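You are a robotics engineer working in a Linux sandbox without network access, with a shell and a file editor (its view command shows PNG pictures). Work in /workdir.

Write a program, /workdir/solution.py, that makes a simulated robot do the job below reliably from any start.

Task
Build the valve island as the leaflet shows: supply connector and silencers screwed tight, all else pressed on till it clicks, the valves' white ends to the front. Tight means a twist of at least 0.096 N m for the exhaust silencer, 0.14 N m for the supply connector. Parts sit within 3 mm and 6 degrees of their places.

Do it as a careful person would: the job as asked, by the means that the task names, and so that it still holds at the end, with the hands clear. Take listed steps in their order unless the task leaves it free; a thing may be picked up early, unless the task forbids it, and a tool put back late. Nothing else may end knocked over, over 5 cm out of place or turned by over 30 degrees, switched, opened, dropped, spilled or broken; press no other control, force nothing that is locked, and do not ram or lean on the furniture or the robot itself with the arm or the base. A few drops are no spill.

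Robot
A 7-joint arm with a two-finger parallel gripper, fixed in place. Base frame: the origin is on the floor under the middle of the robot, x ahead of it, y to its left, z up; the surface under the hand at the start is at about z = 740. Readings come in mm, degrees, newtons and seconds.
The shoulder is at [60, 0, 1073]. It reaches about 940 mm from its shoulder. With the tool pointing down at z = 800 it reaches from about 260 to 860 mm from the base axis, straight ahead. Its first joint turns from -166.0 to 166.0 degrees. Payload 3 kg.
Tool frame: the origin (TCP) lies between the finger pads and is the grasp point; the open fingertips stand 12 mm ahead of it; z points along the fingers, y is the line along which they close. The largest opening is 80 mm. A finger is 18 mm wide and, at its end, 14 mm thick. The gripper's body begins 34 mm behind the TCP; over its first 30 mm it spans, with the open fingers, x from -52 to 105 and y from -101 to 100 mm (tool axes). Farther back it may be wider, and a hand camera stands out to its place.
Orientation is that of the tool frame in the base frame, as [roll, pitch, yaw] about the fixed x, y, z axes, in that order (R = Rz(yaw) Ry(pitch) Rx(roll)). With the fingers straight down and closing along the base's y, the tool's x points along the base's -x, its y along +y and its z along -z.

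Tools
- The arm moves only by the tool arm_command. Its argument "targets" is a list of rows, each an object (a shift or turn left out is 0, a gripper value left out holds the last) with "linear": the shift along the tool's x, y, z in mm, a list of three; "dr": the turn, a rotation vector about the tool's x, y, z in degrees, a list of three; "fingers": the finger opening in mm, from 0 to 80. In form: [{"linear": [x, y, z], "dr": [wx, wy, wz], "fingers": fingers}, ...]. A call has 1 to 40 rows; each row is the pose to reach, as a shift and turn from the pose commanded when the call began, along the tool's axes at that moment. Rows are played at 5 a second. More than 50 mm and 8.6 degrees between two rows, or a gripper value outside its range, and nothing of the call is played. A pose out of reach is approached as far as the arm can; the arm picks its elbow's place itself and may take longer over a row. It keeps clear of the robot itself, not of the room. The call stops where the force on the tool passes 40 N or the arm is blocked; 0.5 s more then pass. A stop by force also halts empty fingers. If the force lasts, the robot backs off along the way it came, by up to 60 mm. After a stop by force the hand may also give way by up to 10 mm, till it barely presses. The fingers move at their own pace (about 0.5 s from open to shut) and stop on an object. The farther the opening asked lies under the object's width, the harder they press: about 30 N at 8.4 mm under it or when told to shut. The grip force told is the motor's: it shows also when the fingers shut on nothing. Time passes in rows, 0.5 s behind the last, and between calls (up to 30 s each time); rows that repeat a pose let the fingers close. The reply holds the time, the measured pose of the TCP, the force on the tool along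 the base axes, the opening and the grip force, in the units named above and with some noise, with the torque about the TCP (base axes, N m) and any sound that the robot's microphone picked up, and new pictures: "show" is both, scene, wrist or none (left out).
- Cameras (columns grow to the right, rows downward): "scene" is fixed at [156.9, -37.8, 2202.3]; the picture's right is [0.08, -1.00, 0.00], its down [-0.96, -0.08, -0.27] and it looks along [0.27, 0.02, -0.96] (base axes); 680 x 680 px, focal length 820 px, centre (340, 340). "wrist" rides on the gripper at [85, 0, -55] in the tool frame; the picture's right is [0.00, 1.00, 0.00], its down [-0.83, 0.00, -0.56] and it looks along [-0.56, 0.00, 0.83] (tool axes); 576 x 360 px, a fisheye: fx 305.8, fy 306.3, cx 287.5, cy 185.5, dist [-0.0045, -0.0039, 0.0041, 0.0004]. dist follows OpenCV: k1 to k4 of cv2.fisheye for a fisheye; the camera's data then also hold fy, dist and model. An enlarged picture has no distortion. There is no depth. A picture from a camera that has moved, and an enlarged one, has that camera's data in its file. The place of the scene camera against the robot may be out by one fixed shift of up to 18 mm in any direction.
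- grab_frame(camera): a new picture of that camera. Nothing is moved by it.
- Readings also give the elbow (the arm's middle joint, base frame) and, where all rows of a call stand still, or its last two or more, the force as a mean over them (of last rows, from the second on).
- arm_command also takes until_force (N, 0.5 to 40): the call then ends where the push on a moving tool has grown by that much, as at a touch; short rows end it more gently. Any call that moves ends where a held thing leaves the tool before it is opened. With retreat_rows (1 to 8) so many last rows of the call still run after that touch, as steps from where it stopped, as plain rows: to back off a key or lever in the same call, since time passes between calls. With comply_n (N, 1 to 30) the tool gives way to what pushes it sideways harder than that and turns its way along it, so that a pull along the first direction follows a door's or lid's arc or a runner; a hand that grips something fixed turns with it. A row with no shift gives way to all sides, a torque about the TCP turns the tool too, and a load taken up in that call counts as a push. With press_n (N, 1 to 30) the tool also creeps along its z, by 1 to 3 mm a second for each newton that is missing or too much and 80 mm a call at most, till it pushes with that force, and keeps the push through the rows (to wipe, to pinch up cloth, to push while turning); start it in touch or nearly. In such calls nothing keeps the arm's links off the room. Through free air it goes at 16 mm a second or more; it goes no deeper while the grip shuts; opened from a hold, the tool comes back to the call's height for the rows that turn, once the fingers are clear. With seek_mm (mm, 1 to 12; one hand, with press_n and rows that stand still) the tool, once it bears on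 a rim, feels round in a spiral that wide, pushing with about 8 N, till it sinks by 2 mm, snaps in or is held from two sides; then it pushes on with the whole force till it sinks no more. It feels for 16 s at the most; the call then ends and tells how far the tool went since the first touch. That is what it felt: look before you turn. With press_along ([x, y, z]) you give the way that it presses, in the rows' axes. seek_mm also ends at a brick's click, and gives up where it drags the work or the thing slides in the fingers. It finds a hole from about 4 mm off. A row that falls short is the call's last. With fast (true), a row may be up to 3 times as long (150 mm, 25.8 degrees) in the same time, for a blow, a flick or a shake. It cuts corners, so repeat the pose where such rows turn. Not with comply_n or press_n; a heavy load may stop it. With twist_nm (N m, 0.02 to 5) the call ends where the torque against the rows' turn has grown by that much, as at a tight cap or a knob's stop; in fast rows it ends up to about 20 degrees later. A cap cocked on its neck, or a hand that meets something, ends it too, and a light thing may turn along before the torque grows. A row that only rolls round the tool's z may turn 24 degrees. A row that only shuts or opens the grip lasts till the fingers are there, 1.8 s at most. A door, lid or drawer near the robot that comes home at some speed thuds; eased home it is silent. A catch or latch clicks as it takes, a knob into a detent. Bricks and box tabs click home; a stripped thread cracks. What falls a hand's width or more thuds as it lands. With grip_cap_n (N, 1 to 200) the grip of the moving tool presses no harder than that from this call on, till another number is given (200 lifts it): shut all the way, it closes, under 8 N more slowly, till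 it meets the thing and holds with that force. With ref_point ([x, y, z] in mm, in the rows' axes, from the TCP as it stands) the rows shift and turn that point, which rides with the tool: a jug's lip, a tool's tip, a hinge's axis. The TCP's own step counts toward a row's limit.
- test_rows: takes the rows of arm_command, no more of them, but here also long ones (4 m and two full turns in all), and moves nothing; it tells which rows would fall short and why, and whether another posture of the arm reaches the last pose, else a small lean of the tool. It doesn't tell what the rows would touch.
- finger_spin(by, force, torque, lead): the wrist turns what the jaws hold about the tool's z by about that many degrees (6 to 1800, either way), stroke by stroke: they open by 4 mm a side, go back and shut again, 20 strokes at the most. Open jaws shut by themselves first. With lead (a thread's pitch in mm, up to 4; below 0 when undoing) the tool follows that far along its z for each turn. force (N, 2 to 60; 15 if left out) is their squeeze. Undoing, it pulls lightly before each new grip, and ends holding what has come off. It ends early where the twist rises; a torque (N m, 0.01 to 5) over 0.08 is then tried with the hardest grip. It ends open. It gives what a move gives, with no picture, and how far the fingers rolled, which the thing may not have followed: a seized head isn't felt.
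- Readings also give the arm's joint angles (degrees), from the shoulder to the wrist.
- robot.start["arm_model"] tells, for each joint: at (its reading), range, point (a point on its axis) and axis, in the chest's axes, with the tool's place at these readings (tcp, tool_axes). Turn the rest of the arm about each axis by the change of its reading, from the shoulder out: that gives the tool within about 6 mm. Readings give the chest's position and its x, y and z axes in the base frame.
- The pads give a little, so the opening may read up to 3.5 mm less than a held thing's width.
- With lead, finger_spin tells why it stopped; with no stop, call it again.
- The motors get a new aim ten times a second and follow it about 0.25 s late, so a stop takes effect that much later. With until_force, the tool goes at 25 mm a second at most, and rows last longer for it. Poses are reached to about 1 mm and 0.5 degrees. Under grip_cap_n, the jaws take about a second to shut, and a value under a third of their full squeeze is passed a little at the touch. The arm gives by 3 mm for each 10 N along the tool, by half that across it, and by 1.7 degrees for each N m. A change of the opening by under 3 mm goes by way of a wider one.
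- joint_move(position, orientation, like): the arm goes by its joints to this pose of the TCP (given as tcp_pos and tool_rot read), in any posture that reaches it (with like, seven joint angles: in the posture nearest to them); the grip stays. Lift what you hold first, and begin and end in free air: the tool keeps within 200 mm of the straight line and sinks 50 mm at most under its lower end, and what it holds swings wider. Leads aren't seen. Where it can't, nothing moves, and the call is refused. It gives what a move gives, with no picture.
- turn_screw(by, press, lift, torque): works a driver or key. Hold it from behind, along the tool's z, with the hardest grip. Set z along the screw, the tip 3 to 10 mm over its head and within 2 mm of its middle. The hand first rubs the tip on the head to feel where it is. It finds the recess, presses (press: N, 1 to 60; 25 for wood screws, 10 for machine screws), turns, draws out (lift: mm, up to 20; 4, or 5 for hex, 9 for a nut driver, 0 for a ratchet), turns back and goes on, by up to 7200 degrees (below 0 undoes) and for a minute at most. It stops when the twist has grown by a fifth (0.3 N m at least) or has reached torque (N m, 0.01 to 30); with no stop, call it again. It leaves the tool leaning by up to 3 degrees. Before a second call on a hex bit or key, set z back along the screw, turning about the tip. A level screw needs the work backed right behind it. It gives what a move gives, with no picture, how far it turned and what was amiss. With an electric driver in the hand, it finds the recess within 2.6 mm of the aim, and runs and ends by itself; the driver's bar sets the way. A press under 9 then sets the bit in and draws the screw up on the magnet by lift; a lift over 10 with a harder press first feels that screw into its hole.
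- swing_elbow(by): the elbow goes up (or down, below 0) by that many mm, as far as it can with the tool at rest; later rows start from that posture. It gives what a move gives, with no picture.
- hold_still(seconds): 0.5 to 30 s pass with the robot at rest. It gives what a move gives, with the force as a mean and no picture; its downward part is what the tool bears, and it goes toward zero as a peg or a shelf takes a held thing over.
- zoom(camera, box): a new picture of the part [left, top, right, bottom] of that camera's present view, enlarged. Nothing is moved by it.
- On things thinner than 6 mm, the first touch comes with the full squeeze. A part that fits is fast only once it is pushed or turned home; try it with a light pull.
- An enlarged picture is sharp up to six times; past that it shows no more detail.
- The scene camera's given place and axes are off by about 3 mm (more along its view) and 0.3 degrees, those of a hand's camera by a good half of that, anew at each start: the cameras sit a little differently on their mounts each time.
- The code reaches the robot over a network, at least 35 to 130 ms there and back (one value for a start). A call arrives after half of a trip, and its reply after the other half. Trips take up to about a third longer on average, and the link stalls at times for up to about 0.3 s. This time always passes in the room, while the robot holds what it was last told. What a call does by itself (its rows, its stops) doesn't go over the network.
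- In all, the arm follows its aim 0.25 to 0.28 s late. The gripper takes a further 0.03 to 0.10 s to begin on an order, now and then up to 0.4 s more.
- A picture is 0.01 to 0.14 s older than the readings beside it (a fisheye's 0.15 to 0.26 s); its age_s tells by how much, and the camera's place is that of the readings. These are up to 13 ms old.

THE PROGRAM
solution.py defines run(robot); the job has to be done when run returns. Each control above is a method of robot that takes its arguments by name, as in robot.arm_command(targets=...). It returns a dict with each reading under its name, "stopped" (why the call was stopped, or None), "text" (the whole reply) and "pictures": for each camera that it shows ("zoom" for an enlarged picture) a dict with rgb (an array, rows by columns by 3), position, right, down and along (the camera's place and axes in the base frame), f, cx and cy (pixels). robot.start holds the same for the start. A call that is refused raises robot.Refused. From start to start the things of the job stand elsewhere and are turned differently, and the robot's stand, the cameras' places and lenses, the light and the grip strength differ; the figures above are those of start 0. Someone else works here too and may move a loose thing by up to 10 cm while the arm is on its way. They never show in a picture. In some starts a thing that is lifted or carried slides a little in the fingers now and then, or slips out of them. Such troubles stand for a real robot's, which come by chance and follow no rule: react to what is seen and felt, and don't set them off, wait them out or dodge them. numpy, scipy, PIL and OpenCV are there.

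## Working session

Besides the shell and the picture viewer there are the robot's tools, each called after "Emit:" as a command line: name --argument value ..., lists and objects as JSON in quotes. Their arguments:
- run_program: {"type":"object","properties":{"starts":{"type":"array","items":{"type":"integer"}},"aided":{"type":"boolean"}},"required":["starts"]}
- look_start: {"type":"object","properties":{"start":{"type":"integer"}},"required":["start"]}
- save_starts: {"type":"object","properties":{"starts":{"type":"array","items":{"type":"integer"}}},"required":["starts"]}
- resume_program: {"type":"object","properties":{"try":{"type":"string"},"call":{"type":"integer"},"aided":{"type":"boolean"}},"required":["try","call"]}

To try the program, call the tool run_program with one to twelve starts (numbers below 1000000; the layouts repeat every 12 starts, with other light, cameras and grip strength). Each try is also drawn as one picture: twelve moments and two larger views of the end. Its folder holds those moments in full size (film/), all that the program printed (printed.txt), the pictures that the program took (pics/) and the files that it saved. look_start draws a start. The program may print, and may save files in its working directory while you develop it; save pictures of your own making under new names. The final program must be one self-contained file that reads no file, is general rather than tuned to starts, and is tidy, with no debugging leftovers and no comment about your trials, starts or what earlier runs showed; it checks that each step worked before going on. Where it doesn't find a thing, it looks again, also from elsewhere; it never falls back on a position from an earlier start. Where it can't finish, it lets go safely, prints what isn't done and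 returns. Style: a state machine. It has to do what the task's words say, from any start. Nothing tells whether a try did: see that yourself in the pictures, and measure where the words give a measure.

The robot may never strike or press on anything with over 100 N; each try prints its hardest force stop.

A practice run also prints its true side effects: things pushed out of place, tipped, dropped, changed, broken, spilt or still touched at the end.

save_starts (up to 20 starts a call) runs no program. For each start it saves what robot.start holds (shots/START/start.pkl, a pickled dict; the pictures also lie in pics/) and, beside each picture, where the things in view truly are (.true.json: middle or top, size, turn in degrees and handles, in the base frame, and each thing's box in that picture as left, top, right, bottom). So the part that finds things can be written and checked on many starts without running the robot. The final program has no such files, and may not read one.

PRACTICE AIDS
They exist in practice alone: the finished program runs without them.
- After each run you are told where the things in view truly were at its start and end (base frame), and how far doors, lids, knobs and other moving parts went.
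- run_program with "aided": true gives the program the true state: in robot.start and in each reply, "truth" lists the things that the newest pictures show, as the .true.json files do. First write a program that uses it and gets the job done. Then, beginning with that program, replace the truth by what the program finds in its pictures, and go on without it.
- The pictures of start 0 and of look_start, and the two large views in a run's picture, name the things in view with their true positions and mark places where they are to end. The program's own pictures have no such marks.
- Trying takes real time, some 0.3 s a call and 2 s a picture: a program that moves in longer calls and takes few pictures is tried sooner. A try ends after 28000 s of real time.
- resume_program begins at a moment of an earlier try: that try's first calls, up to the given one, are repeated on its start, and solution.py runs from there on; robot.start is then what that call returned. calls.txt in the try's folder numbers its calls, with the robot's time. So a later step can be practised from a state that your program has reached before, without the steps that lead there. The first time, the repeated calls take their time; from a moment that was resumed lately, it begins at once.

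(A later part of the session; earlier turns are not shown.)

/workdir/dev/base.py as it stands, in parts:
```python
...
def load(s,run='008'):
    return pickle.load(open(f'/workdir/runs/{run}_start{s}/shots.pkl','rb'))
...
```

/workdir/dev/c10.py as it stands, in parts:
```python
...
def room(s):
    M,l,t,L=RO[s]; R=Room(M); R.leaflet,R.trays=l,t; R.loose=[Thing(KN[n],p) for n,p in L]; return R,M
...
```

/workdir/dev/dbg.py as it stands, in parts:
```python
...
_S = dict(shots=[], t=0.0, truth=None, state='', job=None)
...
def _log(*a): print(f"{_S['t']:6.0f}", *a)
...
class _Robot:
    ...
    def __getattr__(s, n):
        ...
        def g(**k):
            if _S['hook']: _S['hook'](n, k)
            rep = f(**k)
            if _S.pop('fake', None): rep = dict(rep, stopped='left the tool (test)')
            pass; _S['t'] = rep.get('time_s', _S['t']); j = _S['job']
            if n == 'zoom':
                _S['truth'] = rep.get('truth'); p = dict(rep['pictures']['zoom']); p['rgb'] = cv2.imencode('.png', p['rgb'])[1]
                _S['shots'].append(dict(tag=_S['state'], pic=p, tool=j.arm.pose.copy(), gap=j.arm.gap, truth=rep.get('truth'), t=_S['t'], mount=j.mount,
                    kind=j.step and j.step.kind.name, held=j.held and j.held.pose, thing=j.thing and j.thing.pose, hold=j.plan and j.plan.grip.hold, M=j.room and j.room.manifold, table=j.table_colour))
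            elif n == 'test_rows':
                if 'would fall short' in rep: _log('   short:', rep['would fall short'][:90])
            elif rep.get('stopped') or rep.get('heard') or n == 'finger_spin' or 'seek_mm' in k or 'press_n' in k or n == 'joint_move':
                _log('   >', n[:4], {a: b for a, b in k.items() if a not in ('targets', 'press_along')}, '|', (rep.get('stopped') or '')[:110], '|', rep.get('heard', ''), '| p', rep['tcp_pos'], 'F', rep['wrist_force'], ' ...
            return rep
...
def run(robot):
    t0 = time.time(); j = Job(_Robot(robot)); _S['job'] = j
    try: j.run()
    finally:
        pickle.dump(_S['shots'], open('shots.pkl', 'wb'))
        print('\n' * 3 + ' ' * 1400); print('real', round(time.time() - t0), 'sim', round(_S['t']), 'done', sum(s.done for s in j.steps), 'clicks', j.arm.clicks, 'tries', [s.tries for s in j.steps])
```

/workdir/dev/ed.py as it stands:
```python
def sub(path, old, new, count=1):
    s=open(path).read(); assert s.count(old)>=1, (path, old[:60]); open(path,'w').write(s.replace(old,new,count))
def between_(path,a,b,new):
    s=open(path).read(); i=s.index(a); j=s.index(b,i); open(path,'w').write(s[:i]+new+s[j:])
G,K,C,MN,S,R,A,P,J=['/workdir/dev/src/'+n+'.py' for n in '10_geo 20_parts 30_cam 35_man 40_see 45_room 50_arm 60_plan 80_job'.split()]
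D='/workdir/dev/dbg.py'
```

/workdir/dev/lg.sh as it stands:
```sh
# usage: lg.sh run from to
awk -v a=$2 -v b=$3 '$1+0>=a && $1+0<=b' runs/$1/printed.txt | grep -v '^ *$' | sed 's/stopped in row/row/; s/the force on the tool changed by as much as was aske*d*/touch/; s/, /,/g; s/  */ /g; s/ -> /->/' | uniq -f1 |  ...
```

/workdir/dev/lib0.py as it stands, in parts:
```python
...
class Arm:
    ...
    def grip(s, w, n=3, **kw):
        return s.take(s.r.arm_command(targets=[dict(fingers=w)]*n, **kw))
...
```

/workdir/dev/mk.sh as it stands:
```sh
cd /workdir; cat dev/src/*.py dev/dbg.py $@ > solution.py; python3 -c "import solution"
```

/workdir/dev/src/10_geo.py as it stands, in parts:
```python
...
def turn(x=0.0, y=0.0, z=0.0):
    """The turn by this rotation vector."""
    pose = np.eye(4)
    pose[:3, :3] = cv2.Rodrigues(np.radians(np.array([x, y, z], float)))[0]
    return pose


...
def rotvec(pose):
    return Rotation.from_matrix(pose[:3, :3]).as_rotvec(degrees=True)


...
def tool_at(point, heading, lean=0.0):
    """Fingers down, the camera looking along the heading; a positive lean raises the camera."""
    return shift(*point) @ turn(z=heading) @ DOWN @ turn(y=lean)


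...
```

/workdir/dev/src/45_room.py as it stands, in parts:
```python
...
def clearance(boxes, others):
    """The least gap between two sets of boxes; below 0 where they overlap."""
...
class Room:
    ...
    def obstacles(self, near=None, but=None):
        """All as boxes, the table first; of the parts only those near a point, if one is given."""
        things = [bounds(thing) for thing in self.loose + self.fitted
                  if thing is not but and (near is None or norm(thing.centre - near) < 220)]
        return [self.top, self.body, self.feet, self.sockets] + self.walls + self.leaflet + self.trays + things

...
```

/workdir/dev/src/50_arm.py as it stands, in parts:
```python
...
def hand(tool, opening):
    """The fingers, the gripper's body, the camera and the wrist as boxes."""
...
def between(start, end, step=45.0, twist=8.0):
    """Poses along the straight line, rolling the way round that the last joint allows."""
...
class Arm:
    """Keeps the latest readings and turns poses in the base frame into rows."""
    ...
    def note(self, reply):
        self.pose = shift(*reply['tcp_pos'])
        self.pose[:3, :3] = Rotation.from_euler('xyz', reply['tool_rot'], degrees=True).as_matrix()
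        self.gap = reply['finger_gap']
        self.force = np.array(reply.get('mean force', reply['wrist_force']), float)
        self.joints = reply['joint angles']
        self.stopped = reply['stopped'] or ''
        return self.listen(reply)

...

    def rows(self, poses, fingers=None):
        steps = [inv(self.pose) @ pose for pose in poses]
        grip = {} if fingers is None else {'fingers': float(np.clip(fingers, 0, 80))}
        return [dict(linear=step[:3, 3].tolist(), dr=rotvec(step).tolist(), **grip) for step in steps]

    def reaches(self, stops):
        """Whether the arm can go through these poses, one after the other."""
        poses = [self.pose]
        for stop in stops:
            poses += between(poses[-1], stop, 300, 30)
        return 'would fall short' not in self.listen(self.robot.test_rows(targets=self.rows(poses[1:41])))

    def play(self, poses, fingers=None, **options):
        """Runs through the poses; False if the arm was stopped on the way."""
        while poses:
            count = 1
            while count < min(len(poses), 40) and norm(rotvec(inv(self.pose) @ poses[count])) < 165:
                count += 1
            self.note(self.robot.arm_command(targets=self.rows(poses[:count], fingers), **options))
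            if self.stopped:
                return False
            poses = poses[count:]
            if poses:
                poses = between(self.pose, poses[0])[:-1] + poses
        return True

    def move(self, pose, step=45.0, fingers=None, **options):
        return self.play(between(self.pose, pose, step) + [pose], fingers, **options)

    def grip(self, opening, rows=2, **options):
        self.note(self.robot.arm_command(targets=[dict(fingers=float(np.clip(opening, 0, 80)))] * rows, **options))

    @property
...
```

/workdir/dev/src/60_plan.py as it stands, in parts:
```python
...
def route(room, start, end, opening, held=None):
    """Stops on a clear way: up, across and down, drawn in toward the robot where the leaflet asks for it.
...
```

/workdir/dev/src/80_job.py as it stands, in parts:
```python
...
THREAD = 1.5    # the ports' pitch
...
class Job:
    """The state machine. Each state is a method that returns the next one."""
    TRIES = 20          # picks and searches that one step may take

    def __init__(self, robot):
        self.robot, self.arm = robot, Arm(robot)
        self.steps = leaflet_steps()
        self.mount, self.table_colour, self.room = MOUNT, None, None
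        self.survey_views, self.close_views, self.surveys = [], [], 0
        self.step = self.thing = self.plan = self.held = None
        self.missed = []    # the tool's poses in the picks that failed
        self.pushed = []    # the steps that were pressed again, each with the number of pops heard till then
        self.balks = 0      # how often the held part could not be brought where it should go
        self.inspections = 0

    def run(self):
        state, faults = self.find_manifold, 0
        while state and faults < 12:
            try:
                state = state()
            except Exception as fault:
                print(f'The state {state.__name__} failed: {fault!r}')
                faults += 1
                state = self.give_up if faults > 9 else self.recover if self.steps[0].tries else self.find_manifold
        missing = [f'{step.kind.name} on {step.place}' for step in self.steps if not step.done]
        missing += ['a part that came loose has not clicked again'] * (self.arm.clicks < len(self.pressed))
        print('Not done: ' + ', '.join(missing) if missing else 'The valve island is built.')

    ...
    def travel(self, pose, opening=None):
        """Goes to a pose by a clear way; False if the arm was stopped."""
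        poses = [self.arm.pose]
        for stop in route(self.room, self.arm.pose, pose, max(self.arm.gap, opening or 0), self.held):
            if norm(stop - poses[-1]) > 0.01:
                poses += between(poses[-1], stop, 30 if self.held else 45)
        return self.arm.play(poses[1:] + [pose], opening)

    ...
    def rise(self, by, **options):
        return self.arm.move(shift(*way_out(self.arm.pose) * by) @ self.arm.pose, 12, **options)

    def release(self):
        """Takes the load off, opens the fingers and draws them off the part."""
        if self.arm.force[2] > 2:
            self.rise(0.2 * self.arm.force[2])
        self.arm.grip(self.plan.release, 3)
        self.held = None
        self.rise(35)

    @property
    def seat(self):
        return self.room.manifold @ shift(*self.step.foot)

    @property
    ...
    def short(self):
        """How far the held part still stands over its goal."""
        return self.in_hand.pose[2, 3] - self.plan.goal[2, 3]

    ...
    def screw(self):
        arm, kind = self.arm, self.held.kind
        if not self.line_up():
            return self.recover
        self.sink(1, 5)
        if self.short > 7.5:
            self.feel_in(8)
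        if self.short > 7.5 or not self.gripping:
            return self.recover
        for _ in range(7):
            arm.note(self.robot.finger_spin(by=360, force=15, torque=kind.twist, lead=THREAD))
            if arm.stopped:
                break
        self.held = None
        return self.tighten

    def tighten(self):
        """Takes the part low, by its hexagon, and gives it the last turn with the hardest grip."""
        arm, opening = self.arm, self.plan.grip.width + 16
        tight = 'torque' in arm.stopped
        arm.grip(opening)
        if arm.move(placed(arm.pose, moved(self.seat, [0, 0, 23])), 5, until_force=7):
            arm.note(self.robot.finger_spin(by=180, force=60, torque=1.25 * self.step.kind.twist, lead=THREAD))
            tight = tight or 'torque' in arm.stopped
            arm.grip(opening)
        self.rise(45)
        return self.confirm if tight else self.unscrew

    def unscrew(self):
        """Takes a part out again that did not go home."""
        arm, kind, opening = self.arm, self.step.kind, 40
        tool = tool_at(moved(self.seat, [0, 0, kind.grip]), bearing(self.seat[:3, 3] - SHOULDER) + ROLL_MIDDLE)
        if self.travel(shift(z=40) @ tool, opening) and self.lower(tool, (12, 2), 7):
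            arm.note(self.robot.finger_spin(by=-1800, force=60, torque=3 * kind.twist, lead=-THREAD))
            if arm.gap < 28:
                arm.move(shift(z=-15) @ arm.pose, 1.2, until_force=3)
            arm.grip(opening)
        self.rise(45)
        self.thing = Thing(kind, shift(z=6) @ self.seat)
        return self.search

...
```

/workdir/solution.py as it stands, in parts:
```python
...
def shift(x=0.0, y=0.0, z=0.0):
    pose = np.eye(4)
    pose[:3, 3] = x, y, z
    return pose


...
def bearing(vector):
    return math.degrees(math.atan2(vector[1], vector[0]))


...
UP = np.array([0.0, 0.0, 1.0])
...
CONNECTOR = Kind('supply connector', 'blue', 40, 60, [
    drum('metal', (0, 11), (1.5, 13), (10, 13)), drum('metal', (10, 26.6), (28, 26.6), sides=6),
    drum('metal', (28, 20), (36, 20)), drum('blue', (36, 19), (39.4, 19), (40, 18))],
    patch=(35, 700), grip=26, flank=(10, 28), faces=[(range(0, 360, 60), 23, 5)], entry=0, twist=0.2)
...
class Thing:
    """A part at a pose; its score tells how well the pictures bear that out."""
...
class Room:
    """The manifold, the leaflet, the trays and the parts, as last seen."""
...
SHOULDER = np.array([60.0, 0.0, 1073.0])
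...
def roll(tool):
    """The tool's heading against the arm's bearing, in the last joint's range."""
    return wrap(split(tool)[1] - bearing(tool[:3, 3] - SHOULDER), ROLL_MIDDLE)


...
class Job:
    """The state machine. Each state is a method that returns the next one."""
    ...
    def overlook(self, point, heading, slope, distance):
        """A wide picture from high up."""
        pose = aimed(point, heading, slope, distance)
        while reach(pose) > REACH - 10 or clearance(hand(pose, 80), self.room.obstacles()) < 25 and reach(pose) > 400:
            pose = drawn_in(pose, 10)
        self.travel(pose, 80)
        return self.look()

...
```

Emit:
run_program --starts '[74,84,85,87]' --aided true

```text
start 74: the program ran to its end; ended at 1735 s after 871 calls; force stops 0; side effects: none; picture: runs/027_start74/film.png
truly, at the start (base frame, mm): double valve middle [226.0, 767.0, 764.0], turned 168.0 degrees; single valve middle [60.0, 772.0, 756.0], turned -81.0 degrees; blanking cover middle [387.0, 633.0, 749.0], turned -35.0 degrees; single valve middle [301.0, 680.0, 761.0], turned -47.0 degrees; double valve middle [273.0, 711.0, 764.0], turned 133.0 degrees; solenoid coil middle [149.0, 704.0, 757.0], turned 133.0 degrees; hose fitting middle [572.0, 211.0, 755.0], turned 99.0 degrees; solenoid coil middle [217.0, 608.0, 757.0], turned -55.0 degrees; hose fitting middle [785.0, 339.0, 755.0], turned -100.0 degrees; solenoid coil middle [510.0, 578.0, 757.0], turned -28.0 degrees; hose fitting middle [668.0, 435.0, 755.0], turned -164.0 degrees; solenoid coil middle [414.0, 364.0, 757.0], turned 142.0 degrees; hose fitting middle [849.0, 257.0, 755.0], turned 56.0 degrees; exhaust silencer middle [672.0, 336.0, 771.0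], turned -45.0 degrees; exhaust silencer middle [715.0, 294.0, 771.0], turned -45.0 degrees; supply connector middle [757.0, 251.0, 768.0], turned -45.0 degrees
truly, at the end (base frame, mm): double valve middle [226.0, 767.0, 764.0], turned 168.0 degrees; single valve middle [60.0, 772.0, 756.0], turned -81.0 degrees; blanking cover middle [387.0, 633.0, 749.0], turned -35.0 degrees; single valve middle [301.0, 680.0, 761.0], turned -47.0 degrees; double valve middle [273.0, 711.0, 764.0], turned 133.0 degrees; solenoid coil middle [149.0, 704.0, 757.0], turned 133.0 degrees; hose fitting middle [572.0, 211.0, 755.0], turned 99.0 degrees; solenoid coil middle [217.0, 608.0, 757.0], turned -55.0 degrees; hose fitting middle [785.0, 339.0, 755.0], turned -100.0 degrees; solenoid coil middle [544.0, 482.0, 787.0], turned -45.0 degrees; hose fitting middle [668.0, 435.0, 755.0], turned -164.0 degrees; solenoid coil middle [568.0, 458.0, 787.0], turned 135.0 degrees; hose fitting middle [849.0, 257.0, 755.0], turned 56.0 degrees; exhaust silencer middle [599.0, 413.0, 786.0], turned 130.0 degrees; exhaust silencer middle [715.0, 294.0, 771.0], turned -45.0 degrees; supply connector middle [406.0, 564.0, 783.0], turned 162.0 degrees
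21.0 -0.3 |  net 2
  1088 VAR 8 pop snap 2 O - - 17.3 22.1 -0.3 |  net 2
  1088 VAR 9 - popsnap 2 N pop - 17.1 22.3 0.5 | P4 - | P5 snap net 2
  1088 VAR 10 - popsnap 2 O pop - 17.0 22.1 0.6 | P4 - | P5 snap net 2
  1088 VAR 11 - - 2 K - - 0.1 21.0 0.3 |  net 2
  1088 VAR 12 - popsnap 2 M pop - 17.2 21.2 -0.2 | P4 - | P5 snap net 2
  1088 VAR 13 - popsnap 2 L - - 17.1 21.1 -0.2 |  net 2
  1088 VAR 14 - popsnap 2 N pop,pop - 17.2 22.3 0.1 | P4 snap | P5 snap net 2
  1088 VAR 15 - popsnap 2 L pop - 16.9 21.3 -0.9 | P4 - | P5 snap net 2
  1088 VAR 16 - popsnap 2 M - - 17.1 21.0 0.2 |  net 2
  1088 VAR 17 - popsnap 2 K - - 17.3 21.2 -0.4 |  net 2
  1088 VAR 18 - popsnap 2 O - - 17.1 22.1 0.2 |  net 2
  1088 VAR 19 pop snap 2 N pop - 17.2 22.1 0.4 | P4 - | P5 snap net 2
  1088 VAR 20 - popsnap 2 L - - 17.0 20.8 -0.4 |  net 2
  1088 VAR 21 pop snap 2 O pop,pop - 17.2 22.0 -0.3 | P4 snap | P5 snap net 2
  1088 VAR 22 - popsnap 2 K pop - 17.5 21.2 -0.7 | P4 snap net 2
  1088 VAR 23 popsnap popsnap 2 M - - 17.2 20.7 -0.4 |  net 2
  1088 VAR 24 - popsnap 2 N - - 17.3 22.3 -0.0 |  net 2



                                                                                                                                                                                                                                                                                                                                                                                                                                                                                                                                                                                                                                                                                                                                                                                                                                                                                                                                                                                                                                                                                                                                                                                                                                                                                                                                                        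                                                                                                end

start 84: the program did not end by itself; ended at 27821 s after 35392 calls; force stops 0; side effects: none; picture: runs/027_start84/film.png
truly, at the start (base frame, mm): double valve middle [569.0, 340.0, 764.0], turned -90.0 degrees; single valve middle [569.0, 382.0, 761.0], turned 90.0 degrees; blanking cover middle [635.0, 501.0, 749.0], turned -101.0 degrees; single valve middle [569.0, 256.0, 761.0], turned -90.0 degrees; double valve middle [569.0, 298.0, 764.0], turned 90.0 degrees; solenoid coil middle [790.0, 355.0, 757.0], turned -60.0 degrees; hose fitting middle [735.0, -387.0, 755.0], turned 63.0 degrees; solenoid coil middle [514.0, 96.0, 757.0], turned 28.0 degrees; hose fitting middle [706.0, -323.0, 755.0], turned -131.0 degrees; solenoid coil middle [477.0, 160.0, 757.0], turned -6.0 degrees; hose fitting middle [736.0, -262.0, 755.0], turned -33.0 degrees; solenoid coil middle [484.0, -84.0, 757.0], turned -1.0 degrees; hose fitting middle [686.0, -31.0, 755.0], turned 142.0 degrees; exhaust silencer middle [555.0, -221.0, 771.0], turned -70.0 degrees; exhaust silencer middle [576.0, -277.0, 771.0], turned -70.0 degrees; supply connector middle [611.0, -485.0, 760.0], turned -3.0 degrees
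truly, at the end (base frame, mm): double valve middle [569.0, 340.0, 764.0], turned -90.0 degrees; single valve middle [569.0, 382.0, 761.0], turned 90.0 degrees; blanking cover middle [635.0, 501.0, 749.0], turned -101.0 degrees; single valve middle [569.0, 256.0, 761.0], turned -90.0 degrees; double valve middle [569.0, 298.0, 764.0], turned 90.0 degrees; solenoid coil middle [790.0, 355.0, 757.0], turned -60.0 degrees; hose fitting middle [735.0, -387.0, 755.0], turned 63.0 degrees; solenoid coil middle [514.0, 96.0, 757.0], turned 28.0 degrees; hose fitting middle [706.0, -323.0, 755.0], turned -131.0 degrees; solenoid coil middle [477.0, 160.0, 757.0], turned -6.0 degrees; hose fitting middle [736.0, -262.0, 755.0], turned -33.0 degrees; solenoid coil middle [484.0, -84.0, 757.0], turned -1.0 degrees; exhaust silencer middle [555.0, -221.0, 771.0], turned -70.0 degrees; exhaust silencer middle [576.0, -277.0, 771.0], turned -70.0 degrees; supply connector middle [586.0, 112.0, 783.0], turned -121.0 degrees; valve tray middle [602.0, 298.0, 744.0], turned -90.0 degrees
47 next_step -> examine (0.0s #14) === supply connector the supply port try 1 J[-10.0, 25.0, 18.0, 131.0, -17.0, 26.0, 22.0]
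    66 examine -> choose_grip (1.1s #16) [25.0, -475.4, -10.0] tilt 0 s0.64 err[0.6, -0.2, 0.2] dyaw 0.0 tilt 0.0/0 loose 16
    66 choose_grip -> pick (0.2s #16) cost 1.3 seated True w 23 open 39.0 rel 35 at [0.0, 0.0, 29.0] lean 0 roll 7/18 reach 654/456
    74 feel_hold ->  (0.1s #18) held c[1.52, -0.08, 10.17] r[-0.0, 0.0, -0.0] s1.00 true-in-tool [1.4, -0.0, 10.3] tilt 0 gap 25.9
    76 pick -> carry (0.1s #18) 
    81 carry -> screw (0.0s #18) 
    81 follow_slide -> True (0.1s #19) same held c[1.52, -0.08, 10.17] r[-0.0, 0.0, -0.0] s1.00 true-in-tool [0.9, 0.1, 10.1] tilt 1 ownTilt 0 gap 25.9
    87 line_up -> True (0.1s #19) off [0.21, 0.03, 12.53] rot [0.1, 0.0, -0.1] F [-0.8, -0.3, -0.1] gap 25.9
    89    > arm_ {'until_force': 5} | stopped in row 8: the force on the tool changed by as much as was asked; the commanded pose now lies on the ro |  | p [587.2, 112.7, 796.0] F [-0.7, 0.5, 1.0] T [0.0, -0.01, 0.01] gap 25.9 
    89 sink ->  (0.0s #19) off [-0.3, -0.3, 5.64] rot [-0.1, 0.2, 0.2] F [-0.7, 0.5, 1.0] gap 25.9
   117    > fing {'by': 360, 'force': 15, 'torque': 0.2, 'lead': 1.5} |  |  | p [586.0, 112.0, 794.7] F [0.7, 0.4, 0.5] T [-0.02, -0.01, 0.0] gap 41.3 360.0
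   146    > fing {'by': 360, 'force': 15, 'torque': 0.2, 'lead': 1.5} |  |  | p [585.9, 112.1, 793.7] F [-0.3, -0.4, -0.3] T [-0.02, 0.0, -0.01] gap 41.2 360.0
   175    > fing {'by': 360, 'force': 15, 'torque': 0.2, 'lead': 1.5} |  |  | p [586.1, 112.1, 793.3] F [0.5, 0.0, 0.6] T [0.02, -0.01, -0.01] gap 40.8 360.0
   204    > fing {'by': 360, 'force': 15, 'torque': 0.2, 'lead': 1.5} |  |  | p [585.6, 111.8, 791.8] F [-0.4, 1.2, 0.1] T [0.01, 0.0, 0.0] gap 40.9 360.0
   217    > fing {'by': 360, 'force': 15, 'torque': 0.2, 'lead': 1.5} | the twist at the wrist rose to the torque asked for |  | p [585.7, 112.0, 791.6] F [0.1, -0.1, 0.3] T [0.02, -0.01, 0.01] gap 35.8 11.0
   217 screw -> tighten (0.1s #19) 
   231    > fing {'by': 180, 'force': 60, 'torque': 0.25, 'lead': 1.5} | the twist at the wrist rose to the torque asked for |  | p [585.6, 111.8, 783.3] F [0.9, 0.5, 0.1] T [0.0, 0.0, -0.01] gap 35.8 1.0
   234 tighten -> confirm (0.0s #19) 
   305    > fing {'by': -1800, 'force': 60, 'torque': 0.6000000000000001, 'lead': -1.5} |  |  | p [586.2, 112.0, 792.9] F [-0.8, -0.8, 0.1] T [-0.04, 0.01, 0.01] gap 35.8 -900.0
   308 unscrew -> search (0.1s #19)

start 85: the program did not end by itself; ended at 29146 s after 33924 calls; force stops 0; side effects: none; picture: runs/027_start85/film.png
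truly, at the start (base frame, mm): double valve middle [608.0, 427.0, 764.0], turned -89.0 degrees; single valve middle [589.0, 484.0, 763.0], turned 148.0 degrees; blanking cover middle [457.0, 296.0, 749.0], turned 47.0 degrees; single valve middle [621.0, 310.0, 761.0], turned -98.0 degrees; double valve middle [609.0, 385.0, 764.0], turned 91.0 degrees; solenoid coil middle [715.0, 169.0, 757.0], turned 63.0 degrees; hose fitting middle [501.0, -111.0, 755.0], turned 112.0 degrees; solenoid coil middle [347.0, 58.0, 757.0], turned -118.0 degrees; hose fitting middle [498.0, 46.0, 755.0], turned -146.0 degrees; solenoid coil middle [327.0, 291.0, 757.0], turned 36.0 degrees; hose fitting middle [512.0, -176.0, 755.0], turned 109.0 degrees; solenoid coil middle [705.0, 83.0, 757.0], turned -127.0 degrees; hose fitting middle [602.0, -397.0, 755.0], turned -48.0 degrees; exhaust silencer middle [598.0, -120.0, 767.0], turned 142.0 degrees; exhaust silencer middle [613.0, -248.0, 771.0], turned -90.0 degrees; supply connector middle [613.0, -308.0, 768.0], turned -90.0 degrees
truly, at the end (base frame, mm): double valve middle [608.0, 427.0, 764.0], turned -89.0 degrees; single valve middle [589.0, 484.0, 763.0], turned 148.0 degrees; blanking cover middle [457.0, 296.0, 749.0], turned 47.0 degrees; single valve middle [621.0, 310.0, 761.0], turned -98.0 degrees; double valve middle [609.0, 385.0, 764.0], turned 91.0 degrees; solenoid coil middle [715.0, 169.0, 757.0], turned 63.0 degrees; hose fitting middle [501.0, -111.0, 755.0], turned 112.0 degrees; solenoid coil middle [347.0, 58.0, 757.0], turned -118.0 degrees; hose fitting middle [498.0, 46.0, 755.0], turned -146.0 degrees; solenoid coil middle [327.0, 291.0, 757.0], turned 36.0 degrees; hose fitting middle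 [512.0, -176.0, 755.0], turned 109.0 degrees; solenoid coil middle [705.0, 83.0, 757.0], turned -127.0 degrees; hose fitting middle [602.0, -397.0, 755.0], turned -48.0 degrees; exhaust silencer middle [598.0, -120.0, 767.0], turned 142.0 degrees; exhaust silencer middle [613.0, -248.0, 771.0], turned -90.0 degrees; supply connector middle [586.0, 162.0, 783.0], turned 122.0 degrees
, 29.0] lean 0 roll 31/13 reach 552/469
    77 feel_hold ->  (0.1s #18) held c[0.21, 0.1, 10.2] r[0.0, 0.2, 0.0] s1.00 true-in-tool [-0.3, 0.4, 10.8] tilt 0 gap 26.0
    78 pick -> carry (0.1s #18) 
    83 carry -> screw (0.0s #18) 
    83 follow_slide -> True (0.1s #19) same held c[0.21, 0.1, 10.2] r[0.0, 0.2, 0.0] s1.00 true-in-tool [0.2, -0.2, 10.5] tilt 0 ownTilt 0 gap 26.0
    89 line_up -> True (0.1s #19) off [0.14, -0.81, 12.7] rot [-0.3, 0.1, -0.2] F [-0.2, 0.0, -0.3] gap 26.0
    91    > arm_ {'until_force': 5} | stopped in row 7: the force on the tool changed by as much as was asked; the commanded pose now lies on the ro |  | p [586.3, 161.4, 798.3] F [0.0, 0.1, -0.3] T [-0.01, 0.04, 0.02] gap 26.0 
    91 sink ->  (0.0s #19) off [-0.05, -0.61, 7.7] rot [-0.3, 0.1, -0.1] F [0.0, 0.1, -0.3] gap 26.0
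    96    > arm_ {'press_n': 8, 'seek_mm': 3} | stopped in row 2: it sank and bears again, or is held from two sides; the commanded pose is now the measured o |  | p [586.1, 161.6, 795.8] F [0.5, 1.2, -0.6] T [0.0, -0.01, 0.01] gap 26.0 
    96 feel_in ->  (0.0s #19) off [-0.39, -0.19, 5.2] rot [0.1, 0.4, 0.0] F [-2.1, 0.5, 7.2] gap 26.0
   123    > fing {'by': 360, 'force': 15, 'torque': 0.2, 'lead': 1.5} |  |  | p [586.2, 162.2, 794.5] F [-0.1, -0.7, -0.2] T [0.03, 0.0, 0.0] gap 41.3 360.0
   152    > fing {'by': 360, 'force': 15, 'torque': 0.2, 'lead': 1.5} |  |  | p [586.0, 161.9, 793.6] F [0.4, 0.2, -1.4] T [0.01, 0.02, -0.03] gap 41.3 360.0
   180    > fing {'by': 360, 'force': 15, 'torque': 0.2, 'lead': 1.5} |  |  | p [586.0, 161.9, 793.3] F [-1.2, 0.0, 0.2] T [-0.03, -0.05, 0.01] gap 41.3 360.0
   208    > fing {'by': 360, 'force': 15, 'torque': 0.2, 'lead': 1.5} |  |  | p [585.7, 161.8, 792.8] F [-0.3, 0.6, 0.0] T [-0.02, -0.02, -0.02] gap 40.9 360.0
   220    > fing {'by': 360, 'force': 15, 'torque': 0.2, 'lead': 1.5} | the twist at the wrist rose to the torque asked for |  | p [585.7, 161.9, 792.7] F [1.3, 0.1, -0.3] T [0.02, 0.02, 0.0] gap 40.3 21.0
   220 screw -> tighten (0.1s #19) 
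   236    > fing {'by': 180, 'force': 60, 'torque': 0.25, 'lead': 1.5} | the twist at the wrist rose to the torque asked for |  | p [585.3, 161.6, 783.5] F [-0.3, 1.0, -0.6] T [-0.02, -0.04, -0.02] gap 37.0 1.0
   239 tighten -> confirm (0.0s #19) 
   312    > fing {'by': -1800, 'force': 60, 'torque': 0.6000000000000001, 'lead': -1.5} |  |  | p [586.2, 161.9, 792.6] F [0.1, 0.2, 0.6] T [-0.01, -0.01, -0.02] gap 36.7 -900.0
   315 unscrew -> search (0.1s #19)

start 87: the simulator could not run this start; take another
```

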